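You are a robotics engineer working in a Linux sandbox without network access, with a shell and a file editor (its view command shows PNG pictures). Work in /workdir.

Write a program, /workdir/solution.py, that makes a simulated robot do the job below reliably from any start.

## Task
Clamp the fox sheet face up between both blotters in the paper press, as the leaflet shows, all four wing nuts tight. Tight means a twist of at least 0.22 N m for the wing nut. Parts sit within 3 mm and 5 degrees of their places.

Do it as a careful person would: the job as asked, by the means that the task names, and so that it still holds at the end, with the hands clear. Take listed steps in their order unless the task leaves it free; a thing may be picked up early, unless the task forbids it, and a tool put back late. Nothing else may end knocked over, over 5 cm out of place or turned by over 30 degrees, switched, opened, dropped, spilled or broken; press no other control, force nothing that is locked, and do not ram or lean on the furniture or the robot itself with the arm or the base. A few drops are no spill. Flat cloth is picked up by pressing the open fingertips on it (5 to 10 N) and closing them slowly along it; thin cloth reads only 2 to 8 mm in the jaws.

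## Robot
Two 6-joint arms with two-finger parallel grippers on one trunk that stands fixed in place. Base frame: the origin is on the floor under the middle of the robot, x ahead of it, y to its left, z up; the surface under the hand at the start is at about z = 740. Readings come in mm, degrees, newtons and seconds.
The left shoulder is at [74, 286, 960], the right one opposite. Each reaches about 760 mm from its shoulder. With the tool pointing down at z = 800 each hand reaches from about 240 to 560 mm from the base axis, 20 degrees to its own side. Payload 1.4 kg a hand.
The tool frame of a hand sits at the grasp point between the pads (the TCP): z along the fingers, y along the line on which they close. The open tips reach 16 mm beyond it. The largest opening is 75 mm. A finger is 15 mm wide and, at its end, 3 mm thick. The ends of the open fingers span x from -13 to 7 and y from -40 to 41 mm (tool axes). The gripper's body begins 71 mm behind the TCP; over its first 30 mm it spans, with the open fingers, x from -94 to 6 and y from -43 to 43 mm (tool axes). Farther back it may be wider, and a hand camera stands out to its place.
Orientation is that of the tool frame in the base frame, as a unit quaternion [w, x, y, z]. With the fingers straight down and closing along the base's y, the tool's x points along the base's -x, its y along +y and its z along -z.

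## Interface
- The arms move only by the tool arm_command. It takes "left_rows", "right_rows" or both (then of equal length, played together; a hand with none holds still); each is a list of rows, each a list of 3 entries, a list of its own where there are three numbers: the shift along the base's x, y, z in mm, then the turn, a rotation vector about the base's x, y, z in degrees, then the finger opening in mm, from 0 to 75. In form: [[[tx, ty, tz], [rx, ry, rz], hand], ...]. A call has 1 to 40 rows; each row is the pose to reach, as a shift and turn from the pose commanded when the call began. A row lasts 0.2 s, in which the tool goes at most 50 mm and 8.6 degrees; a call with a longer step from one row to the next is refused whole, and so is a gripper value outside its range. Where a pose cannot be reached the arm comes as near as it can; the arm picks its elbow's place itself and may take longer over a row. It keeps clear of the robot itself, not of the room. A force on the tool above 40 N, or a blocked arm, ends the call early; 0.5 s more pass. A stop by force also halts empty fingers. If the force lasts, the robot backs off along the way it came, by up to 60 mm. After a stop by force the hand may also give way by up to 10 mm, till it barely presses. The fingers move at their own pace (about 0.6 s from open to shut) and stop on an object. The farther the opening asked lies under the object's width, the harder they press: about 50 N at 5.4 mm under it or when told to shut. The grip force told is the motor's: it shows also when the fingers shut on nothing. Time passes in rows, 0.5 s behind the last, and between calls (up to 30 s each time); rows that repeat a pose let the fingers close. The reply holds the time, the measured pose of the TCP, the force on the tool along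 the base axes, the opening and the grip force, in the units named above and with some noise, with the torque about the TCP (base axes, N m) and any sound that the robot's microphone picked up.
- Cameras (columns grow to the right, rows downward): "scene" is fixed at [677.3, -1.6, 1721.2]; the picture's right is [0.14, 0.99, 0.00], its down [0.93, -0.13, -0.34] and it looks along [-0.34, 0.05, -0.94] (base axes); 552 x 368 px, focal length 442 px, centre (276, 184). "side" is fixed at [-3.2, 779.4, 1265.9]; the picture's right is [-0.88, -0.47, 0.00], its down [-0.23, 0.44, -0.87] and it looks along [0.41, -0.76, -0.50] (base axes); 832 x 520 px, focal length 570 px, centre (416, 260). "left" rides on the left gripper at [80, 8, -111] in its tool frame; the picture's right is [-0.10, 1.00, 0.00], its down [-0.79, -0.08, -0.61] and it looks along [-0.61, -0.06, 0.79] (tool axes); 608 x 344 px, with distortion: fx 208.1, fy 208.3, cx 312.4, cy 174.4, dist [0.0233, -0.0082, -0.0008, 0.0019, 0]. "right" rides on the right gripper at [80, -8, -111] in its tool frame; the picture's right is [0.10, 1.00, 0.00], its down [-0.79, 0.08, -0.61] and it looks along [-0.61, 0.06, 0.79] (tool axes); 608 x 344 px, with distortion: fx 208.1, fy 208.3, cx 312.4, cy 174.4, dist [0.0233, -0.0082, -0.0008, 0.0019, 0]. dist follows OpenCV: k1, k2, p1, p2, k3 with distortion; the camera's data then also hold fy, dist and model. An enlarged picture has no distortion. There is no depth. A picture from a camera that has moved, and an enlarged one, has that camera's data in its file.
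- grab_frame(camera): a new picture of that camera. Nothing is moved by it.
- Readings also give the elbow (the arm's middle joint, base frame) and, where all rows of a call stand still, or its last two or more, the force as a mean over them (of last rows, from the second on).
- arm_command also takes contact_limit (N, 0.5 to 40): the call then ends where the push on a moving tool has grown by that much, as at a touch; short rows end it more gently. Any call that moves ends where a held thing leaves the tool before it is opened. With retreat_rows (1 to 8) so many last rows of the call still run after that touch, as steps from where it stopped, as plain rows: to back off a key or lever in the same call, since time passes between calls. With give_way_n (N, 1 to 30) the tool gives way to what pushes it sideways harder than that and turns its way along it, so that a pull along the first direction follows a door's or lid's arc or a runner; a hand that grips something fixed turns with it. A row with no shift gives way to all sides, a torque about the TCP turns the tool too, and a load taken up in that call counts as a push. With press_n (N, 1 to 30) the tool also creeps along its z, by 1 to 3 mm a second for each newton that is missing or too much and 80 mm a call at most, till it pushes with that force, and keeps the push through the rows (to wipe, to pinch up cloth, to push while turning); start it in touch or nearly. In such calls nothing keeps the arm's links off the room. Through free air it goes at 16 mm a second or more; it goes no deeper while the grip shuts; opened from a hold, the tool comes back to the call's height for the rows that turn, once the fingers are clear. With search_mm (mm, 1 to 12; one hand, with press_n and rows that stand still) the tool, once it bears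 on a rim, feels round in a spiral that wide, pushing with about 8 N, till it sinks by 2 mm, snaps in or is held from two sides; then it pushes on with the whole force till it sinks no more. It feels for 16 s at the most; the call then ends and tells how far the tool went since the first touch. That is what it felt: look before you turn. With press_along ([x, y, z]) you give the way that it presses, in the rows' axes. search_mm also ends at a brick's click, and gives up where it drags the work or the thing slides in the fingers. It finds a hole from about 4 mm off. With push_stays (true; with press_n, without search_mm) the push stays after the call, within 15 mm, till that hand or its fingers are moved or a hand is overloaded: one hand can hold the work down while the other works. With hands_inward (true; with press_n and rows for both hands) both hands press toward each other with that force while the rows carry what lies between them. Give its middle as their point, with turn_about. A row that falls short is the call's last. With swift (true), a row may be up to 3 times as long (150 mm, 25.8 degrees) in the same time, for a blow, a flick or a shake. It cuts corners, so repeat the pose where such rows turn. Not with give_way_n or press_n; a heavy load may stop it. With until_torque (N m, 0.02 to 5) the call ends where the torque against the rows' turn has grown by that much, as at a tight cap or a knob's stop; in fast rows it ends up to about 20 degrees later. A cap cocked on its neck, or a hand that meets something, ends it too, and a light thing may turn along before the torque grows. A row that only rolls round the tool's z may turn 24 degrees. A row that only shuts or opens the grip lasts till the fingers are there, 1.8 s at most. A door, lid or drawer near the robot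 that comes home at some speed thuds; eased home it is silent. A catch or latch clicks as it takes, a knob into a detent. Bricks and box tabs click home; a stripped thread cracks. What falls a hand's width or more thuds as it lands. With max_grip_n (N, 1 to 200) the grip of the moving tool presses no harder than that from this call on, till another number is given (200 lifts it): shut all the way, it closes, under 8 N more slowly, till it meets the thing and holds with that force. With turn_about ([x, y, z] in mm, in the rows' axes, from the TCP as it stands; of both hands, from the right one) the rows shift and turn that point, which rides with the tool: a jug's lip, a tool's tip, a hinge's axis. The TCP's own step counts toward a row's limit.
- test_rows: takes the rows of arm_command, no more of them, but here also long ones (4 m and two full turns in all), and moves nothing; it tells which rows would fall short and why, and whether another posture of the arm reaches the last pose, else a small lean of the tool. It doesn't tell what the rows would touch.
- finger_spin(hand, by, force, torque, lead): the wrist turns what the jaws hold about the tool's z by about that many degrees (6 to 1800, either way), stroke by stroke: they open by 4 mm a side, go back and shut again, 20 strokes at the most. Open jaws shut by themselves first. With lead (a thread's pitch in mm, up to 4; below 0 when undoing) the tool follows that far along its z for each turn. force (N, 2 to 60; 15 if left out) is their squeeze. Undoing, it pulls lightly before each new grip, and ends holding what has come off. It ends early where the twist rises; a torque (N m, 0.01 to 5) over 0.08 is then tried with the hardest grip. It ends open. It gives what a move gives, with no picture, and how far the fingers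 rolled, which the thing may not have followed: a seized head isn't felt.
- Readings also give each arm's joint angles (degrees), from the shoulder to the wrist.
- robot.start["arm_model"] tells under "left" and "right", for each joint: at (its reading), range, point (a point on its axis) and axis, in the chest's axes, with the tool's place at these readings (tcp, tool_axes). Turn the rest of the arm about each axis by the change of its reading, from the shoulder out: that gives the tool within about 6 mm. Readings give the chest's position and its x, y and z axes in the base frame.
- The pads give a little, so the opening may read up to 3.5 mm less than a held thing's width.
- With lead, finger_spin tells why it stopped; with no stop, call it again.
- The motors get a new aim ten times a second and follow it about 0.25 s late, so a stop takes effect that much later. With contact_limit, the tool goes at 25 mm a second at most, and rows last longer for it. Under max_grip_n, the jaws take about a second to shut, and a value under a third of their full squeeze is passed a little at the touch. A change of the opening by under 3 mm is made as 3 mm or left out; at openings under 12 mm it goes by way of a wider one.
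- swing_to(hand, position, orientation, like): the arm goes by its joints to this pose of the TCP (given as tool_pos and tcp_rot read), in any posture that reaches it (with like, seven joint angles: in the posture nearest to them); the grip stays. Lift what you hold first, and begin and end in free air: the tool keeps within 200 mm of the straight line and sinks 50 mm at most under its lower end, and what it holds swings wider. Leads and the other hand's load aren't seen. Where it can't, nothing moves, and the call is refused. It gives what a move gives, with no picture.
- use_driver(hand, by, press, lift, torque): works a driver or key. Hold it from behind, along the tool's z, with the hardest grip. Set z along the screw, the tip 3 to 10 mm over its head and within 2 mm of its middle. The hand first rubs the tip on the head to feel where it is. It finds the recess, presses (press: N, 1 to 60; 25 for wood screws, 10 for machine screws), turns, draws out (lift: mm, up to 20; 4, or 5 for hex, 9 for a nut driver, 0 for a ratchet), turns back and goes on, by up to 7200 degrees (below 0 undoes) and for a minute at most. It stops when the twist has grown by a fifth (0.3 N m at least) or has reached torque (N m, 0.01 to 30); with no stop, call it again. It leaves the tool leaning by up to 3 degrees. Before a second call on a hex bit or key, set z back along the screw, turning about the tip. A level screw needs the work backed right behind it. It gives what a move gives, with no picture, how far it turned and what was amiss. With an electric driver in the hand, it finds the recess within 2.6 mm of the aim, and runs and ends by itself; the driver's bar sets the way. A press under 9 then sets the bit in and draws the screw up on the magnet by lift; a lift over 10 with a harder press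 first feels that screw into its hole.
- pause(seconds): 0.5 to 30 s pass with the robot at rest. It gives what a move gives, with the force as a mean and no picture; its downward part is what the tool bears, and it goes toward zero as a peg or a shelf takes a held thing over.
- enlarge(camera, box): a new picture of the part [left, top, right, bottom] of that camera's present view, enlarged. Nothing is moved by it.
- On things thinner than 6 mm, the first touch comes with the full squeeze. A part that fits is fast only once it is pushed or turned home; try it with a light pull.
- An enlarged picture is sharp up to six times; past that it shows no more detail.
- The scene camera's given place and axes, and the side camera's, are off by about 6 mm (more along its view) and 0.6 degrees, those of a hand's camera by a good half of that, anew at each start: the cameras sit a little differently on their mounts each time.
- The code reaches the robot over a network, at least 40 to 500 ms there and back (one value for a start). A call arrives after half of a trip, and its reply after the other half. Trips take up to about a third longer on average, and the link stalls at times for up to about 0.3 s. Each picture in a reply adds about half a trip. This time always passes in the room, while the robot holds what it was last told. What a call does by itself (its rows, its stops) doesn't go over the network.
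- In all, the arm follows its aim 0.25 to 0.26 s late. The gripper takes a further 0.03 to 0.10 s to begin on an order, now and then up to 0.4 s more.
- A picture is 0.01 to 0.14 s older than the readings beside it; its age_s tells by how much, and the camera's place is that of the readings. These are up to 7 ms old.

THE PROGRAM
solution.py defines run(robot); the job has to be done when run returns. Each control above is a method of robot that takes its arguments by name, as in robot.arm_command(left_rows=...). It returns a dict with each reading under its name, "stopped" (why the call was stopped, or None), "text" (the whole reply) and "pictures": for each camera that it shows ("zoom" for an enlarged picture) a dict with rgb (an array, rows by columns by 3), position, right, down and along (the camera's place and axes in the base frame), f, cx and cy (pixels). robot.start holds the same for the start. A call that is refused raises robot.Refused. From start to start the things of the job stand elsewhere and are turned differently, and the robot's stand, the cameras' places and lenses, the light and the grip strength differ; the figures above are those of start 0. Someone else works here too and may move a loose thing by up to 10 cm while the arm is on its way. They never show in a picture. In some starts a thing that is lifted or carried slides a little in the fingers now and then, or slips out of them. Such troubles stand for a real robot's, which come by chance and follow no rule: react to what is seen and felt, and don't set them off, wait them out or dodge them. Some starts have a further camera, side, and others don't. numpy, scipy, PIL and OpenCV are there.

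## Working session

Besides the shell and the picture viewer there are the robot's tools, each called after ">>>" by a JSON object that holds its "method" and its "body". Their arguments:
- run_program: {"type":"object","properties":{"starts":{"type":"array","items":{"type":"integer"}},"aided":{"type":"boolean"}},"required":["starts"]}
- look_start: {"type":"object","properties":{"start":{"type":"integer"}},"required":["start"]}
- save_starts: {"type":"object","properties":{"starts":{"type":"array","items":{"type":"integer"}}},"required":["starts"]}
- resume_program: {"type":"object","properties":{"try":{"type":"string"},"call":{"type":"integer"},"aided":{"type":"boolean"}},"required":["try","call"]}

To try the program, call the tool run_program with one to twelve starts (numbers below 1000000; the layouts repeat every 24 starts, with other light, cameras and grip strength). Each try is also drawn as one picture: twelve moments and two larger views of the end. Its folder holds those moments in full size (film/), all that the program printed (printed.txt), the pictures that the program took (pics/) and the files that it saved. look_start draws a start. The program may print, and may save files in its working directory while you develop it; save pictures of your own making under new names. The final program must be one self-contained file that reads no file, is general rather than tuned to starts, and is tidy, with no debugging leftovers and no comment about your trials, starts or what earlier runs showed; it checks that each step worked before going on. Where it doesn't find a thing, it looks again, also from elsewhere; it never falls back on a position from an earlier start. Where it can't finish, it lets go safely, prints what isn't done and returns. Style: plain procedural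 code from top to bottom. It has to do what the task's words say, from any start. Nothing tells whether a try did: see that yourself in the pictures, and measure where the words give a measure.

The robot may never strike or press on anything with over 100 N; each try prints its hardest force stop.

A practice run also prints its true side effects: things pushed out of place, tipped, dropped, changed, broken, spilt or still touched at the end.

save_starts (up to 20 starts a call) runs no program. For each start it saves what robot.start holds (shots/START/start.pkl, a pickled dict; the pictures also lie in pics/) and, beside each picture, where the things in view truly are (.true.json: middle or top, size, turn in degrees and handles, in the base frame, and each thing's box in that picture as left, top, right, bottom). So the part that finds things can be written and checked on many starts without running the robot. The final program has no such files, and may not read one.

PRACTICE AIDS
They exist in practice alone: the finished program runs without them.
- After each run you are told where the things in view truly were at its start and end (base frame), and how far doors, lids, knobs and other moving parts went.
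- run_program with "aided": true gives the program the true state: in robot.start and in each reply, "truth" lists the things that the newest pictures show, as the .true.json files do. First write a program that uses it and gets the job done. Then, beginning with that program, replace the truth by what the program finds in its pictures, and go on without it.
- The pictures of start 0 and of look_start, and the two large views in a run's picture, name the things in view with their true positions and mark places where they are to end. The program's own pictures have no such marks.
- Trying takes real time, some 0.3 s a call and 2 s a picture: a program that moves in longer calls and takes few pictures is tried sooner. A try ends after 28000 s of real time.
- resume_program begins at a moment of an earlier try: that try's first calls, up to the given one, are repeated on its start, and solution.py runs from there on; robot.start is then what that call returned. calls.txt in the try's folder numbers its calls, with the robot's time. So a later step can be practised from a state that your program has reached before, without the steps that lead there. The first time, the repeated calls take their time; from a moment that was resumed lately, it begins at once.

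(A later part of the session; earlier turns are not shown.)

```bash
cd /workdir && sed -n 300,441p src/h_sheets.py; cat src/i_plate.py
```

```text
    The hand leans far over, so that the soft wrist keeps the touch light, with its camera to one side.
    """
    skip = [name_of(other) for other in job.sheets if other.state == "laid"]
    outline = apply(sheet.T, along_sides(corners(sheet.kind.half), 8)[0])
    point, shift = apply(sheet.T, spot + sheet.kind.half[2] * Z), job.base[:3, :3] @ way_home(sheet.offset, spot)
    for arm, lean, turn in itertools.product(job.arms, (28, 34, 40, 46, 52), (-105, -92, -80, 80, 92, 105)):
        outward = unit((point - arm.root) * [1, 1, 0])
        R = rot(np.cross(outward, Z), lean) @ pointing_down(heading(outward) + turn)
        corner = touching_corner(R)
        T = pose(R, point - corner)
        q, room = joints_for(arm, T)
        if room > 4:
            end = q + sliding_step(arm, q, corner, unit(shift) * min(np.linalg.norm(shift) + 4, 16))
            room = min(sliding_room(arm, q, skip), sliding_room(arm, end, skip))
        if room > 0 and joints_for(arm, T)[1] > 4:
            shown = uncovered(job.scene_pose[:3, 3], outline, arm_bodies(arm, q), 4).reshape(2, 2, -1)
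            slope = np.degrees(np.arcsin(unit(levers(arm, q, corner)[3])[2]))
            yield (min(room, 10) - abs(abs(slope) - 38) / 2 + 2 * shown.sum((0, 2)).min()
                   - 3 * max(0, outward @ unit(shift)) + (point - sheet.T[:3, 3]) @ shift / 150 + whim(), arm, T)


def plan_sliding(sheet):
    """The spot, the arm and the tool pose with which a laid sheet is best drawn to its place."""
    spots = np.array(list(itertools.product((-50, -25, 0, 25, 50), (-34, -17, 0, 17, 34), [0])), float)
    options, tried = [], 0
    for spot in sorted(spots, key=lambda spot: left_askew(sheet.offset, spot)):
        poses = list(sliding_poses(sheet, spot))
        options += [(rating - 7 * max(0.7, left_askew(sheet.offset, spot)), spot, arm, T) for rating, arm, T in poses]
        tried += bool(poses)
        if tried == 8:
            break
    if not options:
        raise Trouble("no hand can reach a sheet that is out of place")
    return max(options, key=lambda o: o[0])[1:]


def bearing(arm, q):
    """The joint command under which the tool at q bears its burden and no joint is urged on."""
    return q + arm.sag - SOFTNESS * load_torques(arm, q)


def touch_lightly(arm, height):
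    """Swings the fingertips down by the wrist until they rest on something, which is expected with the TCP that high."""
    arm.burden, lead = 1.5 * Z, WRIST_DRAG
    for _ in range(18):
        before = tool_pose(arm)[2, 3]
        checked(send(arm, joint_rows(arm, [bearing(arm, arm.q) + lead * np.eye(6)[3]], 3)))
        if before - tool_pose(arm)[2, 3] < 0.8:
            if before < height + 2.5 or lead > WRIST_DRAG + 1.2:
                return
            lead += 0.7
    raise Trouble("the fingertips did not get down on the sheet")


def draw_home(arm, index, spot, corner):
    """Draws the sheet under the fingertips step by step, and presses harder where it does not follow them."""
    sheet, each, goal = job.sheets[index], np.arange(6), arm.q.copy()
    leads = np.outer([0, 1, -1], FRICTION_BAND)
    leads[:, 3] = WRIST_DRAG, WRIST_DRAG, 0
    fingertip, slipped, least = tool_pose(arm)[:3, :3].T @ corner, 0 * Z, 1.5
    arm.burden = SLIDING_FORCES[index] * Z
    for _ in range(20):
        home = job.base[:3, :3] @ way_home(sheet.offset, spot)
        near_edge = (np.abs(spot + slipped @ sheet.T[:3, :3]) > sheet.kind.half - 10)[:2].any()
        if np.linalg.norm(home) < 0.7 or np.linalg.norm(slipped) > 20 or near_edge:
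            break
        step = sliding_step(arm, arm.q, corner, unit(home) * np.clip(0.8 * np.linalg.norm(home), least, 5))
        way = (np.sign(step) * (np.abs(step) > [1, 0.06, 1, 0.2, 0.1, 1])).astype(int)
        goal[SLIDING_JOINTS] = (arm.q + step)[SLIDING_JOINTS]
        tip_was, spot_was = apply(tool_pose(arm), fingertip), apply(sheet.T, spot)
        q0 = arm.q  # DEV
        checked(send(arm, joint_rows(arm, [bearing(arm, goal) + leads[way, each]], 2)))
        leads[way, each] += 0.6 * (goal - arm.q) * np.abs(way) * (each != 3)
        if not see_laid(index, False):
            break
        followed = apply(sheet.T, spot) - spot_was
        slip = (apply(tool_pose(arm), fingertip) - tip_was - followed) * [1, 1, 0]
        slipped, least = slipped + slip, 1.5 * (np.linalg.norm(followed) < 0.3)
        if slip @ unit(home) > 1.2 and np.linalg.norm(slipped) > 3:
            arm.burden = min(1.4 * arm.burden[2], HARDEST_SLIDING) * Z
        outward = unit((tool_pose(arm)[:3, 3] - arm.root) * [1, 1, 0])  # DEV
        log("  drag", np.array([home @ outward, np.cross(outward, home)[2]]), "want", step[SLIDING_JOINTS], "got", (arm.q - q0)[:5], "e", (inverse(arm, arm.command)[0] - arm.q)[SLIDING_JOINTS], "slip", np.array([slip @ outward, np.cross(outward, slip)[2]]), arm.burden[2])  # DEV
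    log("slid", sheet.offset, np.linalg.norm(slipped), arm.burden[2])  # DEV


def slide_sheet(index):
    """Rests the fingertips on a laid sheet and draws it toward its place under the fixed camera."""
    sheet = job.sheets[index]
    spot, arm, T = plan_sliding(sheet)
    q, corner = joints_for(arm, T)[0], touching_corner(T[:3, :3])
    log("slide with", arm.name, spot[:2], left_askew(sheet.offset, spot), T[:3, 2], q, sheet.offset)  # DEV
    lift = np.eye(6)[3] / levers(arm, q, corner)[3, 2]
    travel(arm, shifted(true_pose(arm, q + 10 * lift), 15 * Z), SLIDING_OPENING)
    checked(glide(arm, true_pose(arm, q + 10 * lift), speed=8))
    touch_lightly(arm, T[2, 3])
    log("touched", between(T, tool_pose(arm)), arm.q - q)  # DEV
    if see_laid(index, False):
        draw_home(arm, index, spot, corner)
    checked(send(arm, joint_rows(arm, [bearing(arm, arm.q)], 4)))
    arm.burden = 0 * Z
    checked(send(arm, joint_rows(arm, [bearing(arm, arm.q + 12 * lift)], 4)))
    checked(rise(arm, 25, 8))
    park(arm)


def true_up(index):
    """Measures a laid sheet and slides it to its place where that is needed."""
    for shift, turn in ((1.2, 2.5), (1.2, 2.8), (1.2, 3), (1.5, 3), (1.5, 3.2), (1.8, 3.4), (2.1, 3.6), (2.4, 3.8)):
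        offset = sheet_offset(index)
        if np.hypot(*offset[:2]) < shift and abs(offset[2]) < turn:
            return
        slide_sheet(index)
        rel("blotter", "fox sheet")  # DEV
    raise Trouble("a sheet could not be brought to its place")


def check_face(sheet):
    points = apply(sheet.T, box_points((60, 40, 0), 2))
    view = scene_view(points, 5)
    colours = sample(view.image, project(view, points))
    if np.mean(contrast(colours, np.percentile(colours, 90, axis=0)) > 0.12) < 0.04:
        raise Trouble("the fox sheet does not lie face up")


def stack_sheets():
    for index, sheet in enumerate(job.sheets):
        if sheet.state == "racked":
            arm, grip = plan_sheet(index)
            take_sheet(arm, sheet, grip)
        if sheet.state == "held":
            lay_sheet(holder_of(sheet), index)
            rel("blotter", "fox sheet"); snapshot("laid%d" % index)  # DEV
        if index == job.stacked:
            true_up(index)
            if sheet.kind is FOX:
                check_face(sheet)
                see_laid(0, False)
            job.stacked += 1
    rel("blotter", "fox sheet"); snapshot("sheets")  # DEV


# ---------------------------------------------------------------- plate

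HANDLE_OPENING, PLATE_WEIGHT = 50, 3.6


def plate_place():
    return job.base @ flat(0, 0, stack_height(3))


def handle_grips():
    """Tool poses in the plate's axes that hold the handle over the middle, each with its lean."""
    grips = []
    for yaw, lean in itertools.product((0, 180), range(-20, 51, 5)):
        R = pointing_down(yaw, lean)
        T = pose(R, 27 * Z - R @ [-2, 0, 5])
        grips.append((shifted(T, max(0, PLATE_THICK + 4 - apply(T, TIP_CORNERS)[:, 2].min()) * Z), lean))
    return grips


def plan_plate():
    """The arm and the grip with which the plate can be both taken and laid."""
    options = []
    for arm, (grip, lean), yaw in itertools.product(job.arms, handle_grips(), (0, 180)):
        place = plate_place() @ flat(0, 0, 0, yaw)
        ends = [job.plate.T @ grip, place @ grip]
        room = room_along(arm, ends + [shifted(T, 75 * Z) for T in ends])
        if room > 1 and all(posture_ok(arm, T, HANDLE_OPENING, 1, ["handle", "plate"]) for T in ends):
            options.append((min(room, 18) - abs(lean) / 4 + whim(), arm, grip))
    if not options:
        raise Trouble("no hand can bring the plate to the press")
    log("plate room", max(o[0] for o in options))  # DEV
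    return max(options, key=lambda o: o[0])[1:]


def take_handle(arm, grip):
    travel(arm, shifted(job.plate.T @ grip, 45 * Z), HANDLE_OPENING)
    view = hand_view(arm, apply(job.plate.T, corners(PRESS)), 30)
    seen, found = locate_plate(view, job.plate.T, 20)
    show("plate", view, between(job.plate.T, seen), found)  # DEV
    if found < 0.45:
        raise Trouble("the plate is not where it was seen")
    job.plate.T = seen
    settle(arm, shifted(seen @ grip, 45 * Z), 3)
    checked(glide(arm, seen @ grip, speed=10))
    settle(arm, seen @ grip, 1.5)
    take_hold(arm, job.plate, 2 * HANDLE[1])


def see_plate_in_hand(arm):
    """Measures with the hand's camera how the plate hangs in the fingers."""
    expected = tool_pose(arm) @ arm.hold
    view = hand_view(arm, apply(expected, corners(PRESS)), 20)
    guesses = [turned(expected, tool_pose(arm)[:3, 3], expected[:3, 1], a) for a in (0, 3, -3, 7, -7)]
    T, found = best_fit(view, PLATE, guesses, 4, [3, 3, 3, 3, 3, 1])
    show("inhand", view, between(expected, T), found)  # DEV
    if found < 0.45:
        raise Trouble("the plate is not in the hand as it was")
    carry(arm, inv(tool_pose(arm)) @ T)


def see_held_plate(arm, reach):
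    """Measures with the fixed camera where the plate hangs over the base."""
    expected = tool_pose(arm) @ arm.hold
    view = scene_view(apply(expected, corners(PRESS)), 25)
    T, found = best_fit(view, PLATE, nudged(expected), reach, [10, 10, 0.02, 0.02, 0.02, 3], 0.88)
    show("plate", view, between(expected, T), found)  # DEV
    if found < 0.45:
        raise Trouble("the plate is not in the hand as it was")
    carry(arm, inv(tool_pose(arm)) @ T)


def wiggle(arm, radius, sink):
    """Circles the commanded pose outward and back to the middle, turning to and fro and sinking."""
    commands, rows = [], int(4 * radius + 2)
    for i in range(1, rows + 1):
        size, phase = radius * np.sin(np.pi * i / rows), i * np.pi / max(3, 0.6 * radius)
        shift = [size * np.cos(phase), size * np.sin(phase), -sink * min(1, 2 * i / rows)]
        commands.append(twisted(arm.command, np.r_[shift, 0, 0, size / 4 * np.sin(0.63 * phase)]))
    return checked(send(arm, commands))


def height_over(arm, place):
    return (tool_pose(arm) @ arm.hold)[2, 3] - place[2, 3]


def seat_plate(arm, place):
    """Lets the plate down the studs, which guide it, bearing ever less of its weight; tells whether it came home."""
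    for share in (-0.6, -0.2, 0.4, 0.8, 0.4, 1.2):
        arm.burden, before = share * PLATE_WEIGHT * Z, height_over(arm, place)
        checked(rise(arm, -np.clip(before + 2, 3, 12), 3))
        wiggle(arm, 2, 2)
        log("seat", share, before, height_over(arm, place), arm.force)  # DEV
        if share > 0 and before - height_over(arm, place) < 0.7:
            see_plate_in_hand(arm)
            log("seated?", height_over(arm, place))  # DEV
            if height_over(arm, place) < 4.5:
                return True
    return False


def lift_off(arm):
    """Raises the plate clear of the studs in short steps, each from where they have guided it."""
    arm.burden = -PLATE_WEIGHT * Z
    for _ in range(9):
        if height_over(arm, job.base) > STUD_HEIGHT + 6:
            return
        checked(rise(arm, 12, 5))
    raise Trouble("the plate does not come off the studs")


def lower_plate(arm, place, farther, radius):
    """Aims the plate's holes that much beyond the studs and lets it down, circling; tells whether it went on."""
    tips = STUD_HEIGHT - stack_height(3)
    above = shifted(place, farther * unit((place[:3, 3] - arm.root) * [1, 1, 0]) + (tips + 6) * Z)
    see_plate_in_hand(arm)
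    for _ in range(4):
        settle(arm, above @ inv(arm.hold), 0.8, 4)
        see_held_plate(arm, 5)
        off = between(tool_pose(arm) @ arm.hold, above)
        log("hover", off, arm.sag)  # DEV
        if np.hypot(*off[:2]) < 0.9 and abs(off[5]) < 0.4:
            break
    rel("press plate")  # DEV
    checked(rise(arm, tips - 6 - height_over(arm, place), 3))
    log("lower", height_over(arm, place) - tips, between(place, tool_pose(arm) @ arm.hold), arm.force)  # DEV
    wiggle(arm, radius, 5)
    log("lower", height_over(arm, place) - tips, between(place, tool_pose(arm) @ arm.hold), arm.force)  # DEV
    if height_over(arm, place) < tips - 7 and seat_plate(arm, place):
        return True
    rel("press plate")  # DEV
    lift_off(arm)
    return False


def take_plate():
    arm, grip = plan_plate()
    log("PLAN", arm.name, grip[:3, 2])  # DEV
    take_handle(arm, grip)
    arm.burden = -PLATE_WEIGHT * Z
    lifted = shifted(tool_pose(arm), 70 * Z)
    checked(glide(arm, lifted, speed=10))
    settle(arm, lifted, 4)
    see_plate_in_hand(arm)


def put_plate_back(arm):
    """Sets the held plate down where it was taken."""
    T = levelled(job.plate.T, job.plate.T[2, 3]) @ inv(arm.hold)
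    if between(T, tool_pose(arm))[2] > 10:
        lift_off(arm)
        travel(arm, shifted(T, 50 * Z), speed=30)
    checked(glide(arm, T, speed=6))
    arm.burden, arm.sag = 0 * Z, np.zeros(6)
    bear_down(arm, T, 2)
    let_go(arm, HANDLE_OPENING)


def lay_plate():
    if job.closed:
        return
    take_plate()
    arm = holder_of(job.plate)
    place = max((plate_place() @ flat(0, 0, 0, yaw) for yaw in (0, 180)),
                key=lambda place: room_along(arm, [shifted(place, z * Z) @ inv(arm.hold) for z in (0, 60)]))
    travel(arm, shifted(place, 60 * Z) @ inv(arm.hold), speed=30)
    see_held_plate(arm, 12)
    checked(glide(arm, shifted(place, 40 * Z) @ inv(arm.hold), speed=8))
    tries = ((0, 3.5), (-2, 5), (-1, 8), (-3.5, 5), (1.5, 6), (-1, 9.5))
    if not any(lower_plate(arm, place, farther, radius) for farther, radius in tries):
        raise Trouble("the plate does not go on the studs")
    arm.burden, arm.sag = 0 * Z, np.zeros(6)
    checked(send(arm, [forward(arm, arm.q)]))
    let_go(arm, HANDLE_OPENING, "laid")
    job.plate.T, job.closed = place, True
    checked(rise(arm, 45))
    park(arm)
    rel("blotter", "press plate"); snapshot("plate")  # DEV
```

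```bash
cd /workdir && cat src/j_small.py src/k_nuts.py
```

```text
# ---------------------------------------------------------------- washers and nuts in the hand

# With this lean the wrist stands over the fingertips, so the arm hardly moves as they turn.
SPIN_LEAN = 11


def tipped(kind, T):
    """How far a part is tipped from the way it goes on a stud; a washer may go either way up."""
    return min(tilt_of(T), 180 - tilt_of(T)) if kind is WASHER else tilt_of(T)


def lies_flat(part):
    return tilt_of(part.T) < 14


def underside(kind):
    return kind.middle[2] - kind.half[2]


def grip_size(part, turn=0):
    """The part's width where it is gripped, the opening with which the fingers come, and how much less they may read."""
    if turn % 180 and (part.kind is NUT or tilt_of(part.T) > 55):
        width = np.ptp(apply(part.T, np.vstack(part.kind.body)) @ grip_pose(part, turn, 0)[:3, 1])
        return width, width + 12, width - 3
    return (22, 36, 3.5) if part.kind is WASHER else (16, 30, 3.5) if lies_flat(part) else (39.5, 54, 3.5)


def grip_pose(part, turn, lean, back=0):
    """The tool round a washer, the hub of a standing nut or the wing tips of a lying one; it may stay back by some mm."""
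    T = part.T
    if lies_flat(part):
        bottom = apply(T, underside(part.kind) * Z)
        point, yaw, level = bottom + 4 * Z, heading(T[:3, 0]), bottom[2]
    elif part.kind is WASHER:
        point, yaw, level = apply(T, 3 * T[2, 2] * Z), heading(T[:3, 2]), max(BOARD_Z, T[2, 3] - 5)
    else:
        point, yaw, level = apply(T, 12 * Z), heading(T[:3, 0]) + 90, apply(T, np.vstack(NUT.body))[:, 2].min()
    return tips_round(point - back * rot(Z, yaw + turn)[:, 0], pointing_down(yaw + turn, lean), level)


def roomiest(arm, choices, opening, skip, lift=45):
    """Of the choices (tool pose, yaw), the room to spare and the yaw of the best; the wrist is rather left straight."""
    rated = []
    for T, yaw in choices:
        room = min(15, room_for(arm, T, opening, skip, lift=lift))
        rated.append((room - abs(joints_for(arm, T)[0][5]) / 200 + whim() * (room > 4), room, yaw))
    return max(rated)[1:]


def best_grip(arm, part, lean, original=None):
    """The room to spare and the turn of the best grip with this lean; a part may be a stand-in for its original."""
    turns = range(0, 360, 20) if part.kind is WASHER and lies_flat(part) else (0, 180)
    return roomiest(arm, [(grip_pose(part, turn, lean), turn) for turn in turns], grip_size(part)[1], [name_of(original or part)])


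def pick_small(arm, part, turn, lean, back=0):
    """Takes a washer or a nut, unless the hand's camera shows it lying otherwise than was thought; tells which."""
    width, opening, slack = grip_size(part, turn)
    travel(arm, shifted(grip_pose(part, turn, lean, back), 42 * Z), opening)
    if not look_at(arm, part, 18):
        return False
    above = shifted(grip_pose(part, turn, lean, back), (np.ptp(apply(part.T, np.vstack(part.kind.body))[:, 2]) + 4) * Z)
    checked(glide(arm, above))
    settle(arm, above, 1.2)
    if not look_at(arm, part, 6):
        checked(rise(arm, 25))
        return False
    T = grip_pose(part, turn, lean, back)
    bear_down(arm, T)
    log("down", between(T, tool_pose(arm)), arm.force)  # DEV
    if tool_pose(arm)[2, 3] > T[2, 3] + 4:
        raise Trouble("the fingers did not get down beside the part")
    take_hold(arm, part, width, width - 3 if back else slack)
    carry(arm, inv(T) @ part.T)
    checked(send(arm, [forward(arm, arm.q)]))
    checked(rise(arm, 35))
    return True


def in_tool_axes(arm, view):
    back = inv(tool_pose(arm))
    return SimpleNamespace(**{**vars(view), "T": back @ view.T, "screens": [apply(back, body) for body in view.screens]})


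def see_hold(arm, view):
    """Measures how the small part lies in the hand; that it has sunk or tipped is believed only where it is plain."""
    view, kind = in_tool_axes(arm, view), arm.held.kind
    hold, found = best_fit(view, kind, [shifted(arm.hold, x * X) for x in (0, 2, -2, -5)], 2.5, [4, 0.3, 0.02, 0.05, 0.05, 3], 0.75)
    sunk, sunk_fit = best_fit(view, kind, [hold, shifted(hold, [-2, 0, 3])], 2.5, [4, 0.3, 2, 0.05, 0.05, 3], max(0.7, found))
    tipped, tipped_fit = best_fit(view, kind, [sunk], 2.5, [4, 0.3, 2, 0.05, 8, 3])
    show("hold", view, hold[:3, 3], found, sunk[:3, 3], sunk_fit, between(arm.hold, tipped)[4], tipped_fit)  # DEV
    if abs(sunk[2, 3] - hold[2, 3]) > 2 and sunk_fit > found + 0.03:
        hold, found = sunk, sunk_fit
    if abs(between(hold, tipped)[4]) > 3 and tipped_fit > found + 0.1:
        hold, found = tipped, tipped_fit
    if found < 0.4:
        raise Trouble("the part is no longer in the hand as it was")
    carry(arm, hold)


# ---------------------------------------------------------------- putting parts on the studs

def new_seats():
    """For each stud, in crosswise order: the parts on it, and how far its nut has come."""
    return [SimpleNamespace(index=i, washer=None, nut=None, down=False, tight=False) for i in (0, 2, 1, 3)]


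def stud_tip(seat, base=None):
    return apply(job.base if base is None else base, STUDS[seat.index] + STUD_HEIGHT * Z)


def bare_length(seat):
    return STUD_HEIGHT - stack_height(3) - PLATE_THICK - (8 if seat.washer else 0)


def bare_stud(seat):
    """The stud as far as it shows, in axes at its tip."""
    length = bare_length(seat)
    marks = [circle(-length * Z, 11, 40) + (dark_inside,)] if seat.washer else []
    return make_kind([np.vstack([cylinder(4, -length, -1), circle(0 * Z, 3, 32)[0]])], steely, any_edge, 0.8, marks)


def on_stud(seat, yaw, lean, base=None):
    """The tool pose in which the hand holds a part that is all the way down on the stud."""
    bottom = stud_tip(seat, base) - bare_length(seat) * Z
    return tips_round(bottom + 4 * Z, pointing_down(yaw, lean), bottom[2])


def names_at(seat):
    return ["stud%d" % seat.index] + [name_of(part) for part in (seat.washer, seat.nut) if part]


def best_approach(arm, seat, lean):
    """The room to spare and the yaw with which a washer is best put on this stud."""
    yaws = heading(stud_tip(seat) - arm.root) + np.arange(-100, 101, 20)
    return roomiest(arm, [(on_stud(seat, yaw, lean), yaw) for yaw in yaws], 36, names_at(seat), 60)


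def find_stud(view, seat, tip, reach):
    """The stud's tip, near the expected one; a wide search begins at several places, as the table is grey too."""
    kind, spread = bare_stud(seat), [reach, reach, 0.4, 0.01, 0.01, 0.01]
    T, found = locate(view, kind, [flat(*tip)], reach, spread)
    if found < 0.8 and reach > 5:
        guesses = [flat(*tip + np.multiply(d, 0.7 * reach)) for d in itertools.product((0, -1, 1), (0, -1, 1), [0])]
        T, found = max((T, found), locate(view, kind, guesses, 0.4 * reach, spread, 9), key=lambda result: result[1])
    show("stud", view, T[:3, 3] - tip, found, guess=tip)  # DEV
    if found < (0.4 if reach > 5 else 0.3):
        raise Trouble("a stud is not where it was seen")
    return T[:3, 3]


def see_stud(arm, seat, tip, reach):
    """Measures in one picture the part in the hand and the stud below it; returns the stud's tip."""
    body = np.vstack(arm.held.kind.body)
    view = hand_view(arm, np.vstack([apply(tool_pose(arm) @ arm.hold, body), tip, tip - 20 * Z]), reach + 6)
    see_hold(arm, view)
    view.screens += [apply(tool_pose(arm) @ arm.hold, piece) for piece in arm.held.kind.body]
    return find_stud(view, seat, tip, reach)


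def holding_over(arm, tip, yaw, gap):
    """The tool pose that holds the part level and its underside gap mm over the tip."""
    R = inv(arm.hold)[:3, :3]
    T = flat(*tip + (gap - underside(arm.held.kind)) * Z, yaw - heading(-R[:, 0]))
    return T @ inv(arm.hold)


def gap_over(arm, tip):
    return apply(tool_pose(arm) @ arm.hold, underside(arm.held.kind) * Z) - tip


def landing(arm, tip):
    """How far from the tip the held part comes down when the arm dips."""
    gap = gap_over(arm, tip)
    return (gap + (gap[2] + 0.5) * dip_way(arm))[:2]


def line_up(arm, seat, tip, yaw, aside):
    """Aims the held part, from just above, at the stud, guided by the hand's camera; returns the stud's tip."""
    hover = shifted(holding_over(arm, tip, yaw, 0), -7 * dip_way(arm))
    checked(glide(arm, hover, speed=10))
    for _ in range(4):
        if not 3 < gap_over(arm, tip)[2] < 11 or np.hypot(*landing(arm, tip)) > 4:
            settle(arm, shifted(holding_over(arm, tip, yaw, 0), -7 * dip_way(arm)), 3, 3)
        trim(arm, lambda: landing(arm, tip) - aside)
        tip = see_stud(arm, seat, tip, 3)
        log("lined", landing(arm, tip), gap_over(arm, tip)[2])  # DEV
        if np.hypot(*landing(arm, tip) - aside) < 0.7:
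            break
    return tip


def felt_tip(arm, tip):
    """The stud's tip at the height at which the held washer rests on it, on the camera's line of sight."""
    sight = tip - (tool_pose(arm) @ camera_mount(arm))[:3, 3]
    return tip + sight / sight[2] * np.clip(gap_over(arm, tip)[2] + 0.7, -2.5, 2.5)


def touch_downs(arm, seat, yaw):
    """Lets the held part down on the stud, again and again with a slightly other aim; yields the stud's tip."""
    travel(arm, holding_over(arm, stud_tip(seat), yaw, 28))
    tip = see_stud(arm, seat, stud_tip(seat), 18)
    for ahead, across in ((0, 0), (0, 0), (0, 0), (1.3, 0), (-1.3, 0), (0, 1.3), (0, -1.3)):
        tip = line_up(arm, seat, tip, yaw, (rot(Z, yaw) @ [ahead, across, 0])[:2])
        dip(arm, gap_over(arm, tip)[2] + 10)
        log("touch", gap_over(arm, tip), arm.force)  # DEV
        felt = felt_tip(arm, tip) if arm.held.kind is WASHER else tip
        yield tip
        checked(rise(arm, 10 - gap_over(arm, felt)[2], 5))
        tip = felt
    raise Trouble("a washer or a nut does not go on its stud")


def washer_place(seat, tip):
    return flat(*tip - (bare_length(seat) - 4) * Z)


def washer_is_on(view, seat, tip):
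    """Whether the view shows a washer lying round this stud, which had none."""
    place = washer_place(seat, tip)
    view.screens.append(apply(flat(*tip), cylinder(4.5, 4 - bare_length(seat), 0)))
    T, found = best_fit(view, WASHER, [place], 3, [2, 2, 0.05, 0.05, 0.05, 0.05])
    show("seated", view, between(place, T), found)  # DEV
    return found > 0.45 and np.linalg.norm(between(place, T)[:2]) < 4


def fit_washer(arm, seat, yaw):
    for tip in touch_downs(arm, seat, yaw):
        if gap_over(arm, tip)[2] > -4:
            push(arm, -4 * Z)
        if gap_over(arm, tip)[2] < -4:
            break
    checked(glide(arm, holding_over(arm, tip, yaw, 2 - bare_length(seat)), speed=5))
    washer = arm.held
    let_go(arm, 36)
    checked(rise(arm, 35))
    if not washer_is_on(hand_view(arm, washer_place(seat, tip)[:3, 3], 28), seat, tip):
        raise Trouble("a washer did not stay on its stud")
    washer.T, washer.state, seat.washer = washer_place(seat, stud_tip(seat)), "on", washer


# ---------------------------------------------------------------- wing nuts

PITCH, NUT_OPENING = 1.25, 56
# The nuts are first left this far over their washers, so that none of them tips the plate.
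SLACK = 0.9
TIGHT_TORQUE = 0.36


def middle_yaw(arm, point):
    """The yaw of the hand over the point at which the wrist can turn equally far both ways."""
    outward = heading(point - arm.root)
    return outward - joints_for(arm, round_hub(point, outward))[0][5]


def spin_room(arm, seat, base=None):
    """The room to spare that the arm has for half-turn strokes at this stud."""
    outward, room = heading(stud_tip(seat, base) - arm.root), 99
    for turn in (0, 90, -90, 45, -45):
        T = on_stud(seat, outward + turn, SPIN_LEAN, base)
        room = min(room, joints_for(arm, shifted(T, 40 * Z))[1], joints_for(arm, T)[1])
        if room < 0 or room_for(arm, T, NUT_OPENING, ["stud", "part", "base", "plate", "handle"], lift=40) < 0:
            return -1
    return room


def spinners(seat):
    """The arms that can turn a nut on this stud, the one with the most room first."""
    rated = [(spin_room(arm, seat), arm) for arm in job.arms]
    return [arm for room, arm in sorted(rated, key=lambda r: -r[0]) if room > 0]


def round_hub(bottom, yaw):
    """The tool pose with the fingers round the hub of a nut whose underside is at this point."""
    return tips_round(bottom + 6 * Z, pointing_down(yaw, SPIN_LEAN), bottom[2] + 3)


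def swing(arm, T, axis, degrees, speed=25, **options):
    """Takes the tool from T round the upright line through the point axis."""
    poses = [turned(T, axis, Z, a) for a in np.linspace(0, degrees, int(abs(degrees) / 12) + 2)[1:]]
    return glide(arm, *poses, speed=speed, **options)


def see_nut(arm, seat, foot, gap, yaws):
    """Measures a nut on its stud: the middle of the washer's top, the gap between them and the wings' heading."""
    guesses, sightings = [flat(*foot + gap * Z, yaw) for yaw in yaws], []
    for reach in (12, 26):
        view = hand_view(arm, [foot - 8 * Z, foot + 30 * Z], reach + 16)
        sightings.append((view,) + locate(view, NUT, guesses, reach, [10, 10, 0.02, 0.02, 0.02, 8]))
        log("sighting", reach, sightings[-1][1][:3, 3] - foot, sightings[-1][2])  # DEV
        if sightings[-1][2] > 0.45:
            break
    view, nut, _ = max(sightings, key=lambda sighting: sighting[2])
    own = SimpleNamespace(**{**vars(view), "screens": view.screens + [apply(nut, piece) for piece in NUT.body]})
    under = flat(*nut[:2, 3], foot[2] - 4)
    away = unit((foot - view.T[:3, 3]) * [1, 1, 0])
    rim = make_kind(WASHER.body, darkness, dark_inside, 1)
    washer, washer_fit = best_fit(own, rim, [shifted(under, d * away) for d in (0, 3, -3, 6, -6)], 3,
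                                  [5, 5, 0.02, 0.02, 0.02, 0.02], 0.7)
    show("washer", own, washer[:3, 3] - foot, washer_fit)  # DEV
    foot, sight = apply(washer, 4 * Z), nut[:3, 3] - view.T[:3, 3]
    gap = nut[2, 3] - foot[2] + sight[2] * ((foot - nut[:3, 3]) @ away) / (sight @ away)
    nut, found = best_fit(view, NUT, [pose(nut[:3, :3], foot + gap * Z)], 1.5, [0.1, 0.1, 3, 0.02, 0.02, 5])
    show("nut", view, nut[2, 3] - foot[2], heading(nut[:3, 0]), found)  # DEV
    if found < 0.2 or washer_fit < 0.35 or not -3 < nut[2, 3] - foot[2] < 11:
        raise Trouble("a nut does not stand on its stud as it should")
    gap = max(0, nut[2, 3] - foot[2])
    seat.nut.T = flat(*stud_tip(seat) + (gap - bare_length(seat)) * Z, heading(nut[:3, 0]))
    return foot, gap, heading(nut[:3, 0])


def check_studs():
    """Looks with the fixed camera whether a washer or a nut has stayed on a stud or has left it."""
    for seat in job.seats:
        tip = stud_tip(seat)
        view = scene_view(tip, 40)
        rings = np.array([circle(tip + 10 * Z, radius, 48)[0] for radius in (11, 13, 15, 17)])
        brass = brassy(sample(view.image, project(view, rings))).reshape(8, -1).mean(0).max()
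        show("census", view, seat.index, brass)  # DEV
        if not seat.washer and washer_is_on(view, seat, tip):
            seat.washer = new_part(WASHER, washer_place(seat, tip), "on")
            job.washers.append(seat.washer)
        elif seat.washer and not seat.nut and brass > 0.25:
            seat.nut = new_part(NUT, flat(*tip - 3 * Z), "on")
            job.nuts.append(seat.nut)
        elif seat.nut and not seat.down and brass < 0.1:
            seat.nut.state, seat.nut = "loose", None


def start_nut(arm, seat):
    """Sets the held nut on the stud, gives it half a turn and tries with a light pull that the thread has taken."""
    yaw = middle_yaw(arm, stud_tip(seat)) + 90
    for tip in touch_downs(arm, seat, yaw):
        checked(swing(arm, holding_over(arm, tip, yaw, -9), tip, -180, 18))
        checked(glide(arm, holding_over(arm, tip, yaw - 180, 7), speed=4))
        log("pull", gap_over(arm, tip), arm.force)  # DEV
        if gap_over(arm, tip)[2] < 2.5 and arm.force[2] < -2.5:
            break
        checked(glide(arm, holding_over(arm, tip, yaw - 180, 12), speed=4))
        checked(swing(arm, holding_over(arm, tip, yaw - 180, 12), tip, 180))
    checked(send(arm, [forward(arm, arm.q)]))
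    seat.nut = arm.held
    let_go(arm, NUT_OPENING, "on")


def wings_at(arm, foot, wings):
    """The yaw that lines the fingers up with the wings, and how far the wrist can turn on from there."""
    middle = middle_yaw(arm, foot)
    ahead = 18 + wrap(wings - middle - 18, 180)
    return middle + ahead, ahead + 108


def come_to_nut(arm, seat):
    """Brings the open fingers to a nut on its stud and measures it."""
    foot = stud_tip(seat) - bare_length(seat) * Z
    gap, wings = seat.nut.T[2, 3] - foot[2], heading(seat.nut.T[:3, 0])
    if np.linalg.norm(tool_pose(arm)[:3, 3] - foot) > 45:
        travel(arm, shifted(round_hub(foot + gap * Z, wings_at(arm, foot, wings)[0]), 26 * Z), NUT_OPENING)
    return see_nut(arm, seat, foot, gap, wings + np.arange(0, 180, 15))


def shut_round(arm, T, width):
    """Shuts the fingers at T on a hub or a stud; goes higher where they meet the washer and lower where they miss."""
    opening = arm.opening
    for _ in range(4):
        settle(arm, T, 1.5, 3)
        gap = fingers(arm, 0)
        log("hub", between(T, tool_pose(arm))[:3], gap)  # DEV
        if width - 4 < gap < width + 2:
            return T
        fingers(arm, opening)
        T = shifted(T, (tool_pose(arm)[2, 3] - T[2, 3] + (3 if gap > width else -3)) * Z)
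        checked(glide(arm, T, speed=5))
    raise Trouble("the fingers did not close on a nut or a stud as they should")


def take_hub(arm, bottom, yaw):
    """Turns the open fingers round the stud to the yaw and shuts them on the nut's hub."""
    T, here, outward = round_hub(bottom, yaw), tool_pose(arm), heading(bottom - arm.root)
    start = outward + wrap(heading(-here[:3, 0]) - outward)
    height = (here[2, 3] - T[2, 3]) * (here[2, 3] - T[2, 3] > 8)
    if abs(yaw - start) > 3:
        checked(swing(arm, shifted(round_hub(bottom, start), height * Z), bottom, yaw - start))
    if height:
        checked(glide(arm, T, speed=10))
    return shut_round(arm, T, 16)


def turn_nut(arm, bottom, wings, degrees, torque, speed):
    """Turns a nut in strokes by the degrees or up to the torque; tells whether the torque stopped it."""
    while degrees > 20:
        yaw, travel_left = wings_at(arm, bottom, wings)
        stroke = min(degrees, 180, travel_left)
        reply = swing(arm, take_hub(arm, bottom, yaw), bottom, -stroke, speed, until_torque=torque)
        log("stroke", stroke, wrap(yaw - heading(-tool_pose(arm)[:3, 0]) - 90) + 90, arm.torque[2], arm.gap, reply["stopped"])  # DEV
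        fingers(arm, NUT_OPENING)
        if reply["stopped"]:
            regain(arm)
            return True
        bottom, wings, degrees = bottom - stroke * PITCH / 360 * Z, yaw - stroke + 1, degrees - stroke
    return False


def run_down(arm, seat):
    """Turns a started nut down until it is close over its washer."""
    for _ in range(5):
        foot, gap, wings = come_to_nut(arm, seat)
        degrees = (gap - SLACK) / PITCH * 360
        seat.down = degrees < 90
        if seat.down:
            break
        turn_nut(arm, foot + gap * Z, wings, min(degrees, 1260), 0.2, 25)
    checked(rise(arm, 35))
    if not seat.down:
        raise Trouble("a nut does not run down")


def tighten(arm, seat):
    """Turns a nut by half a turn at the most; tells whether it got tight and how far it went."""
    foot, gap, wings = come_to_nut(arm, seat)
    tight = turn_nut(arm, foot + gap * Z, wings, 180, TIGHT_TORQUE, 7.5)
    went = (wings - see_nut(arm, seat, foot, gap, wings + np.arange(0, 180, 15))[2] + 10) % 180 - 10
    log("TIGHTEN", seat.index, gap, tight, went)  # DEV
    checked(rise(arm, 35))
    return tight, went
```

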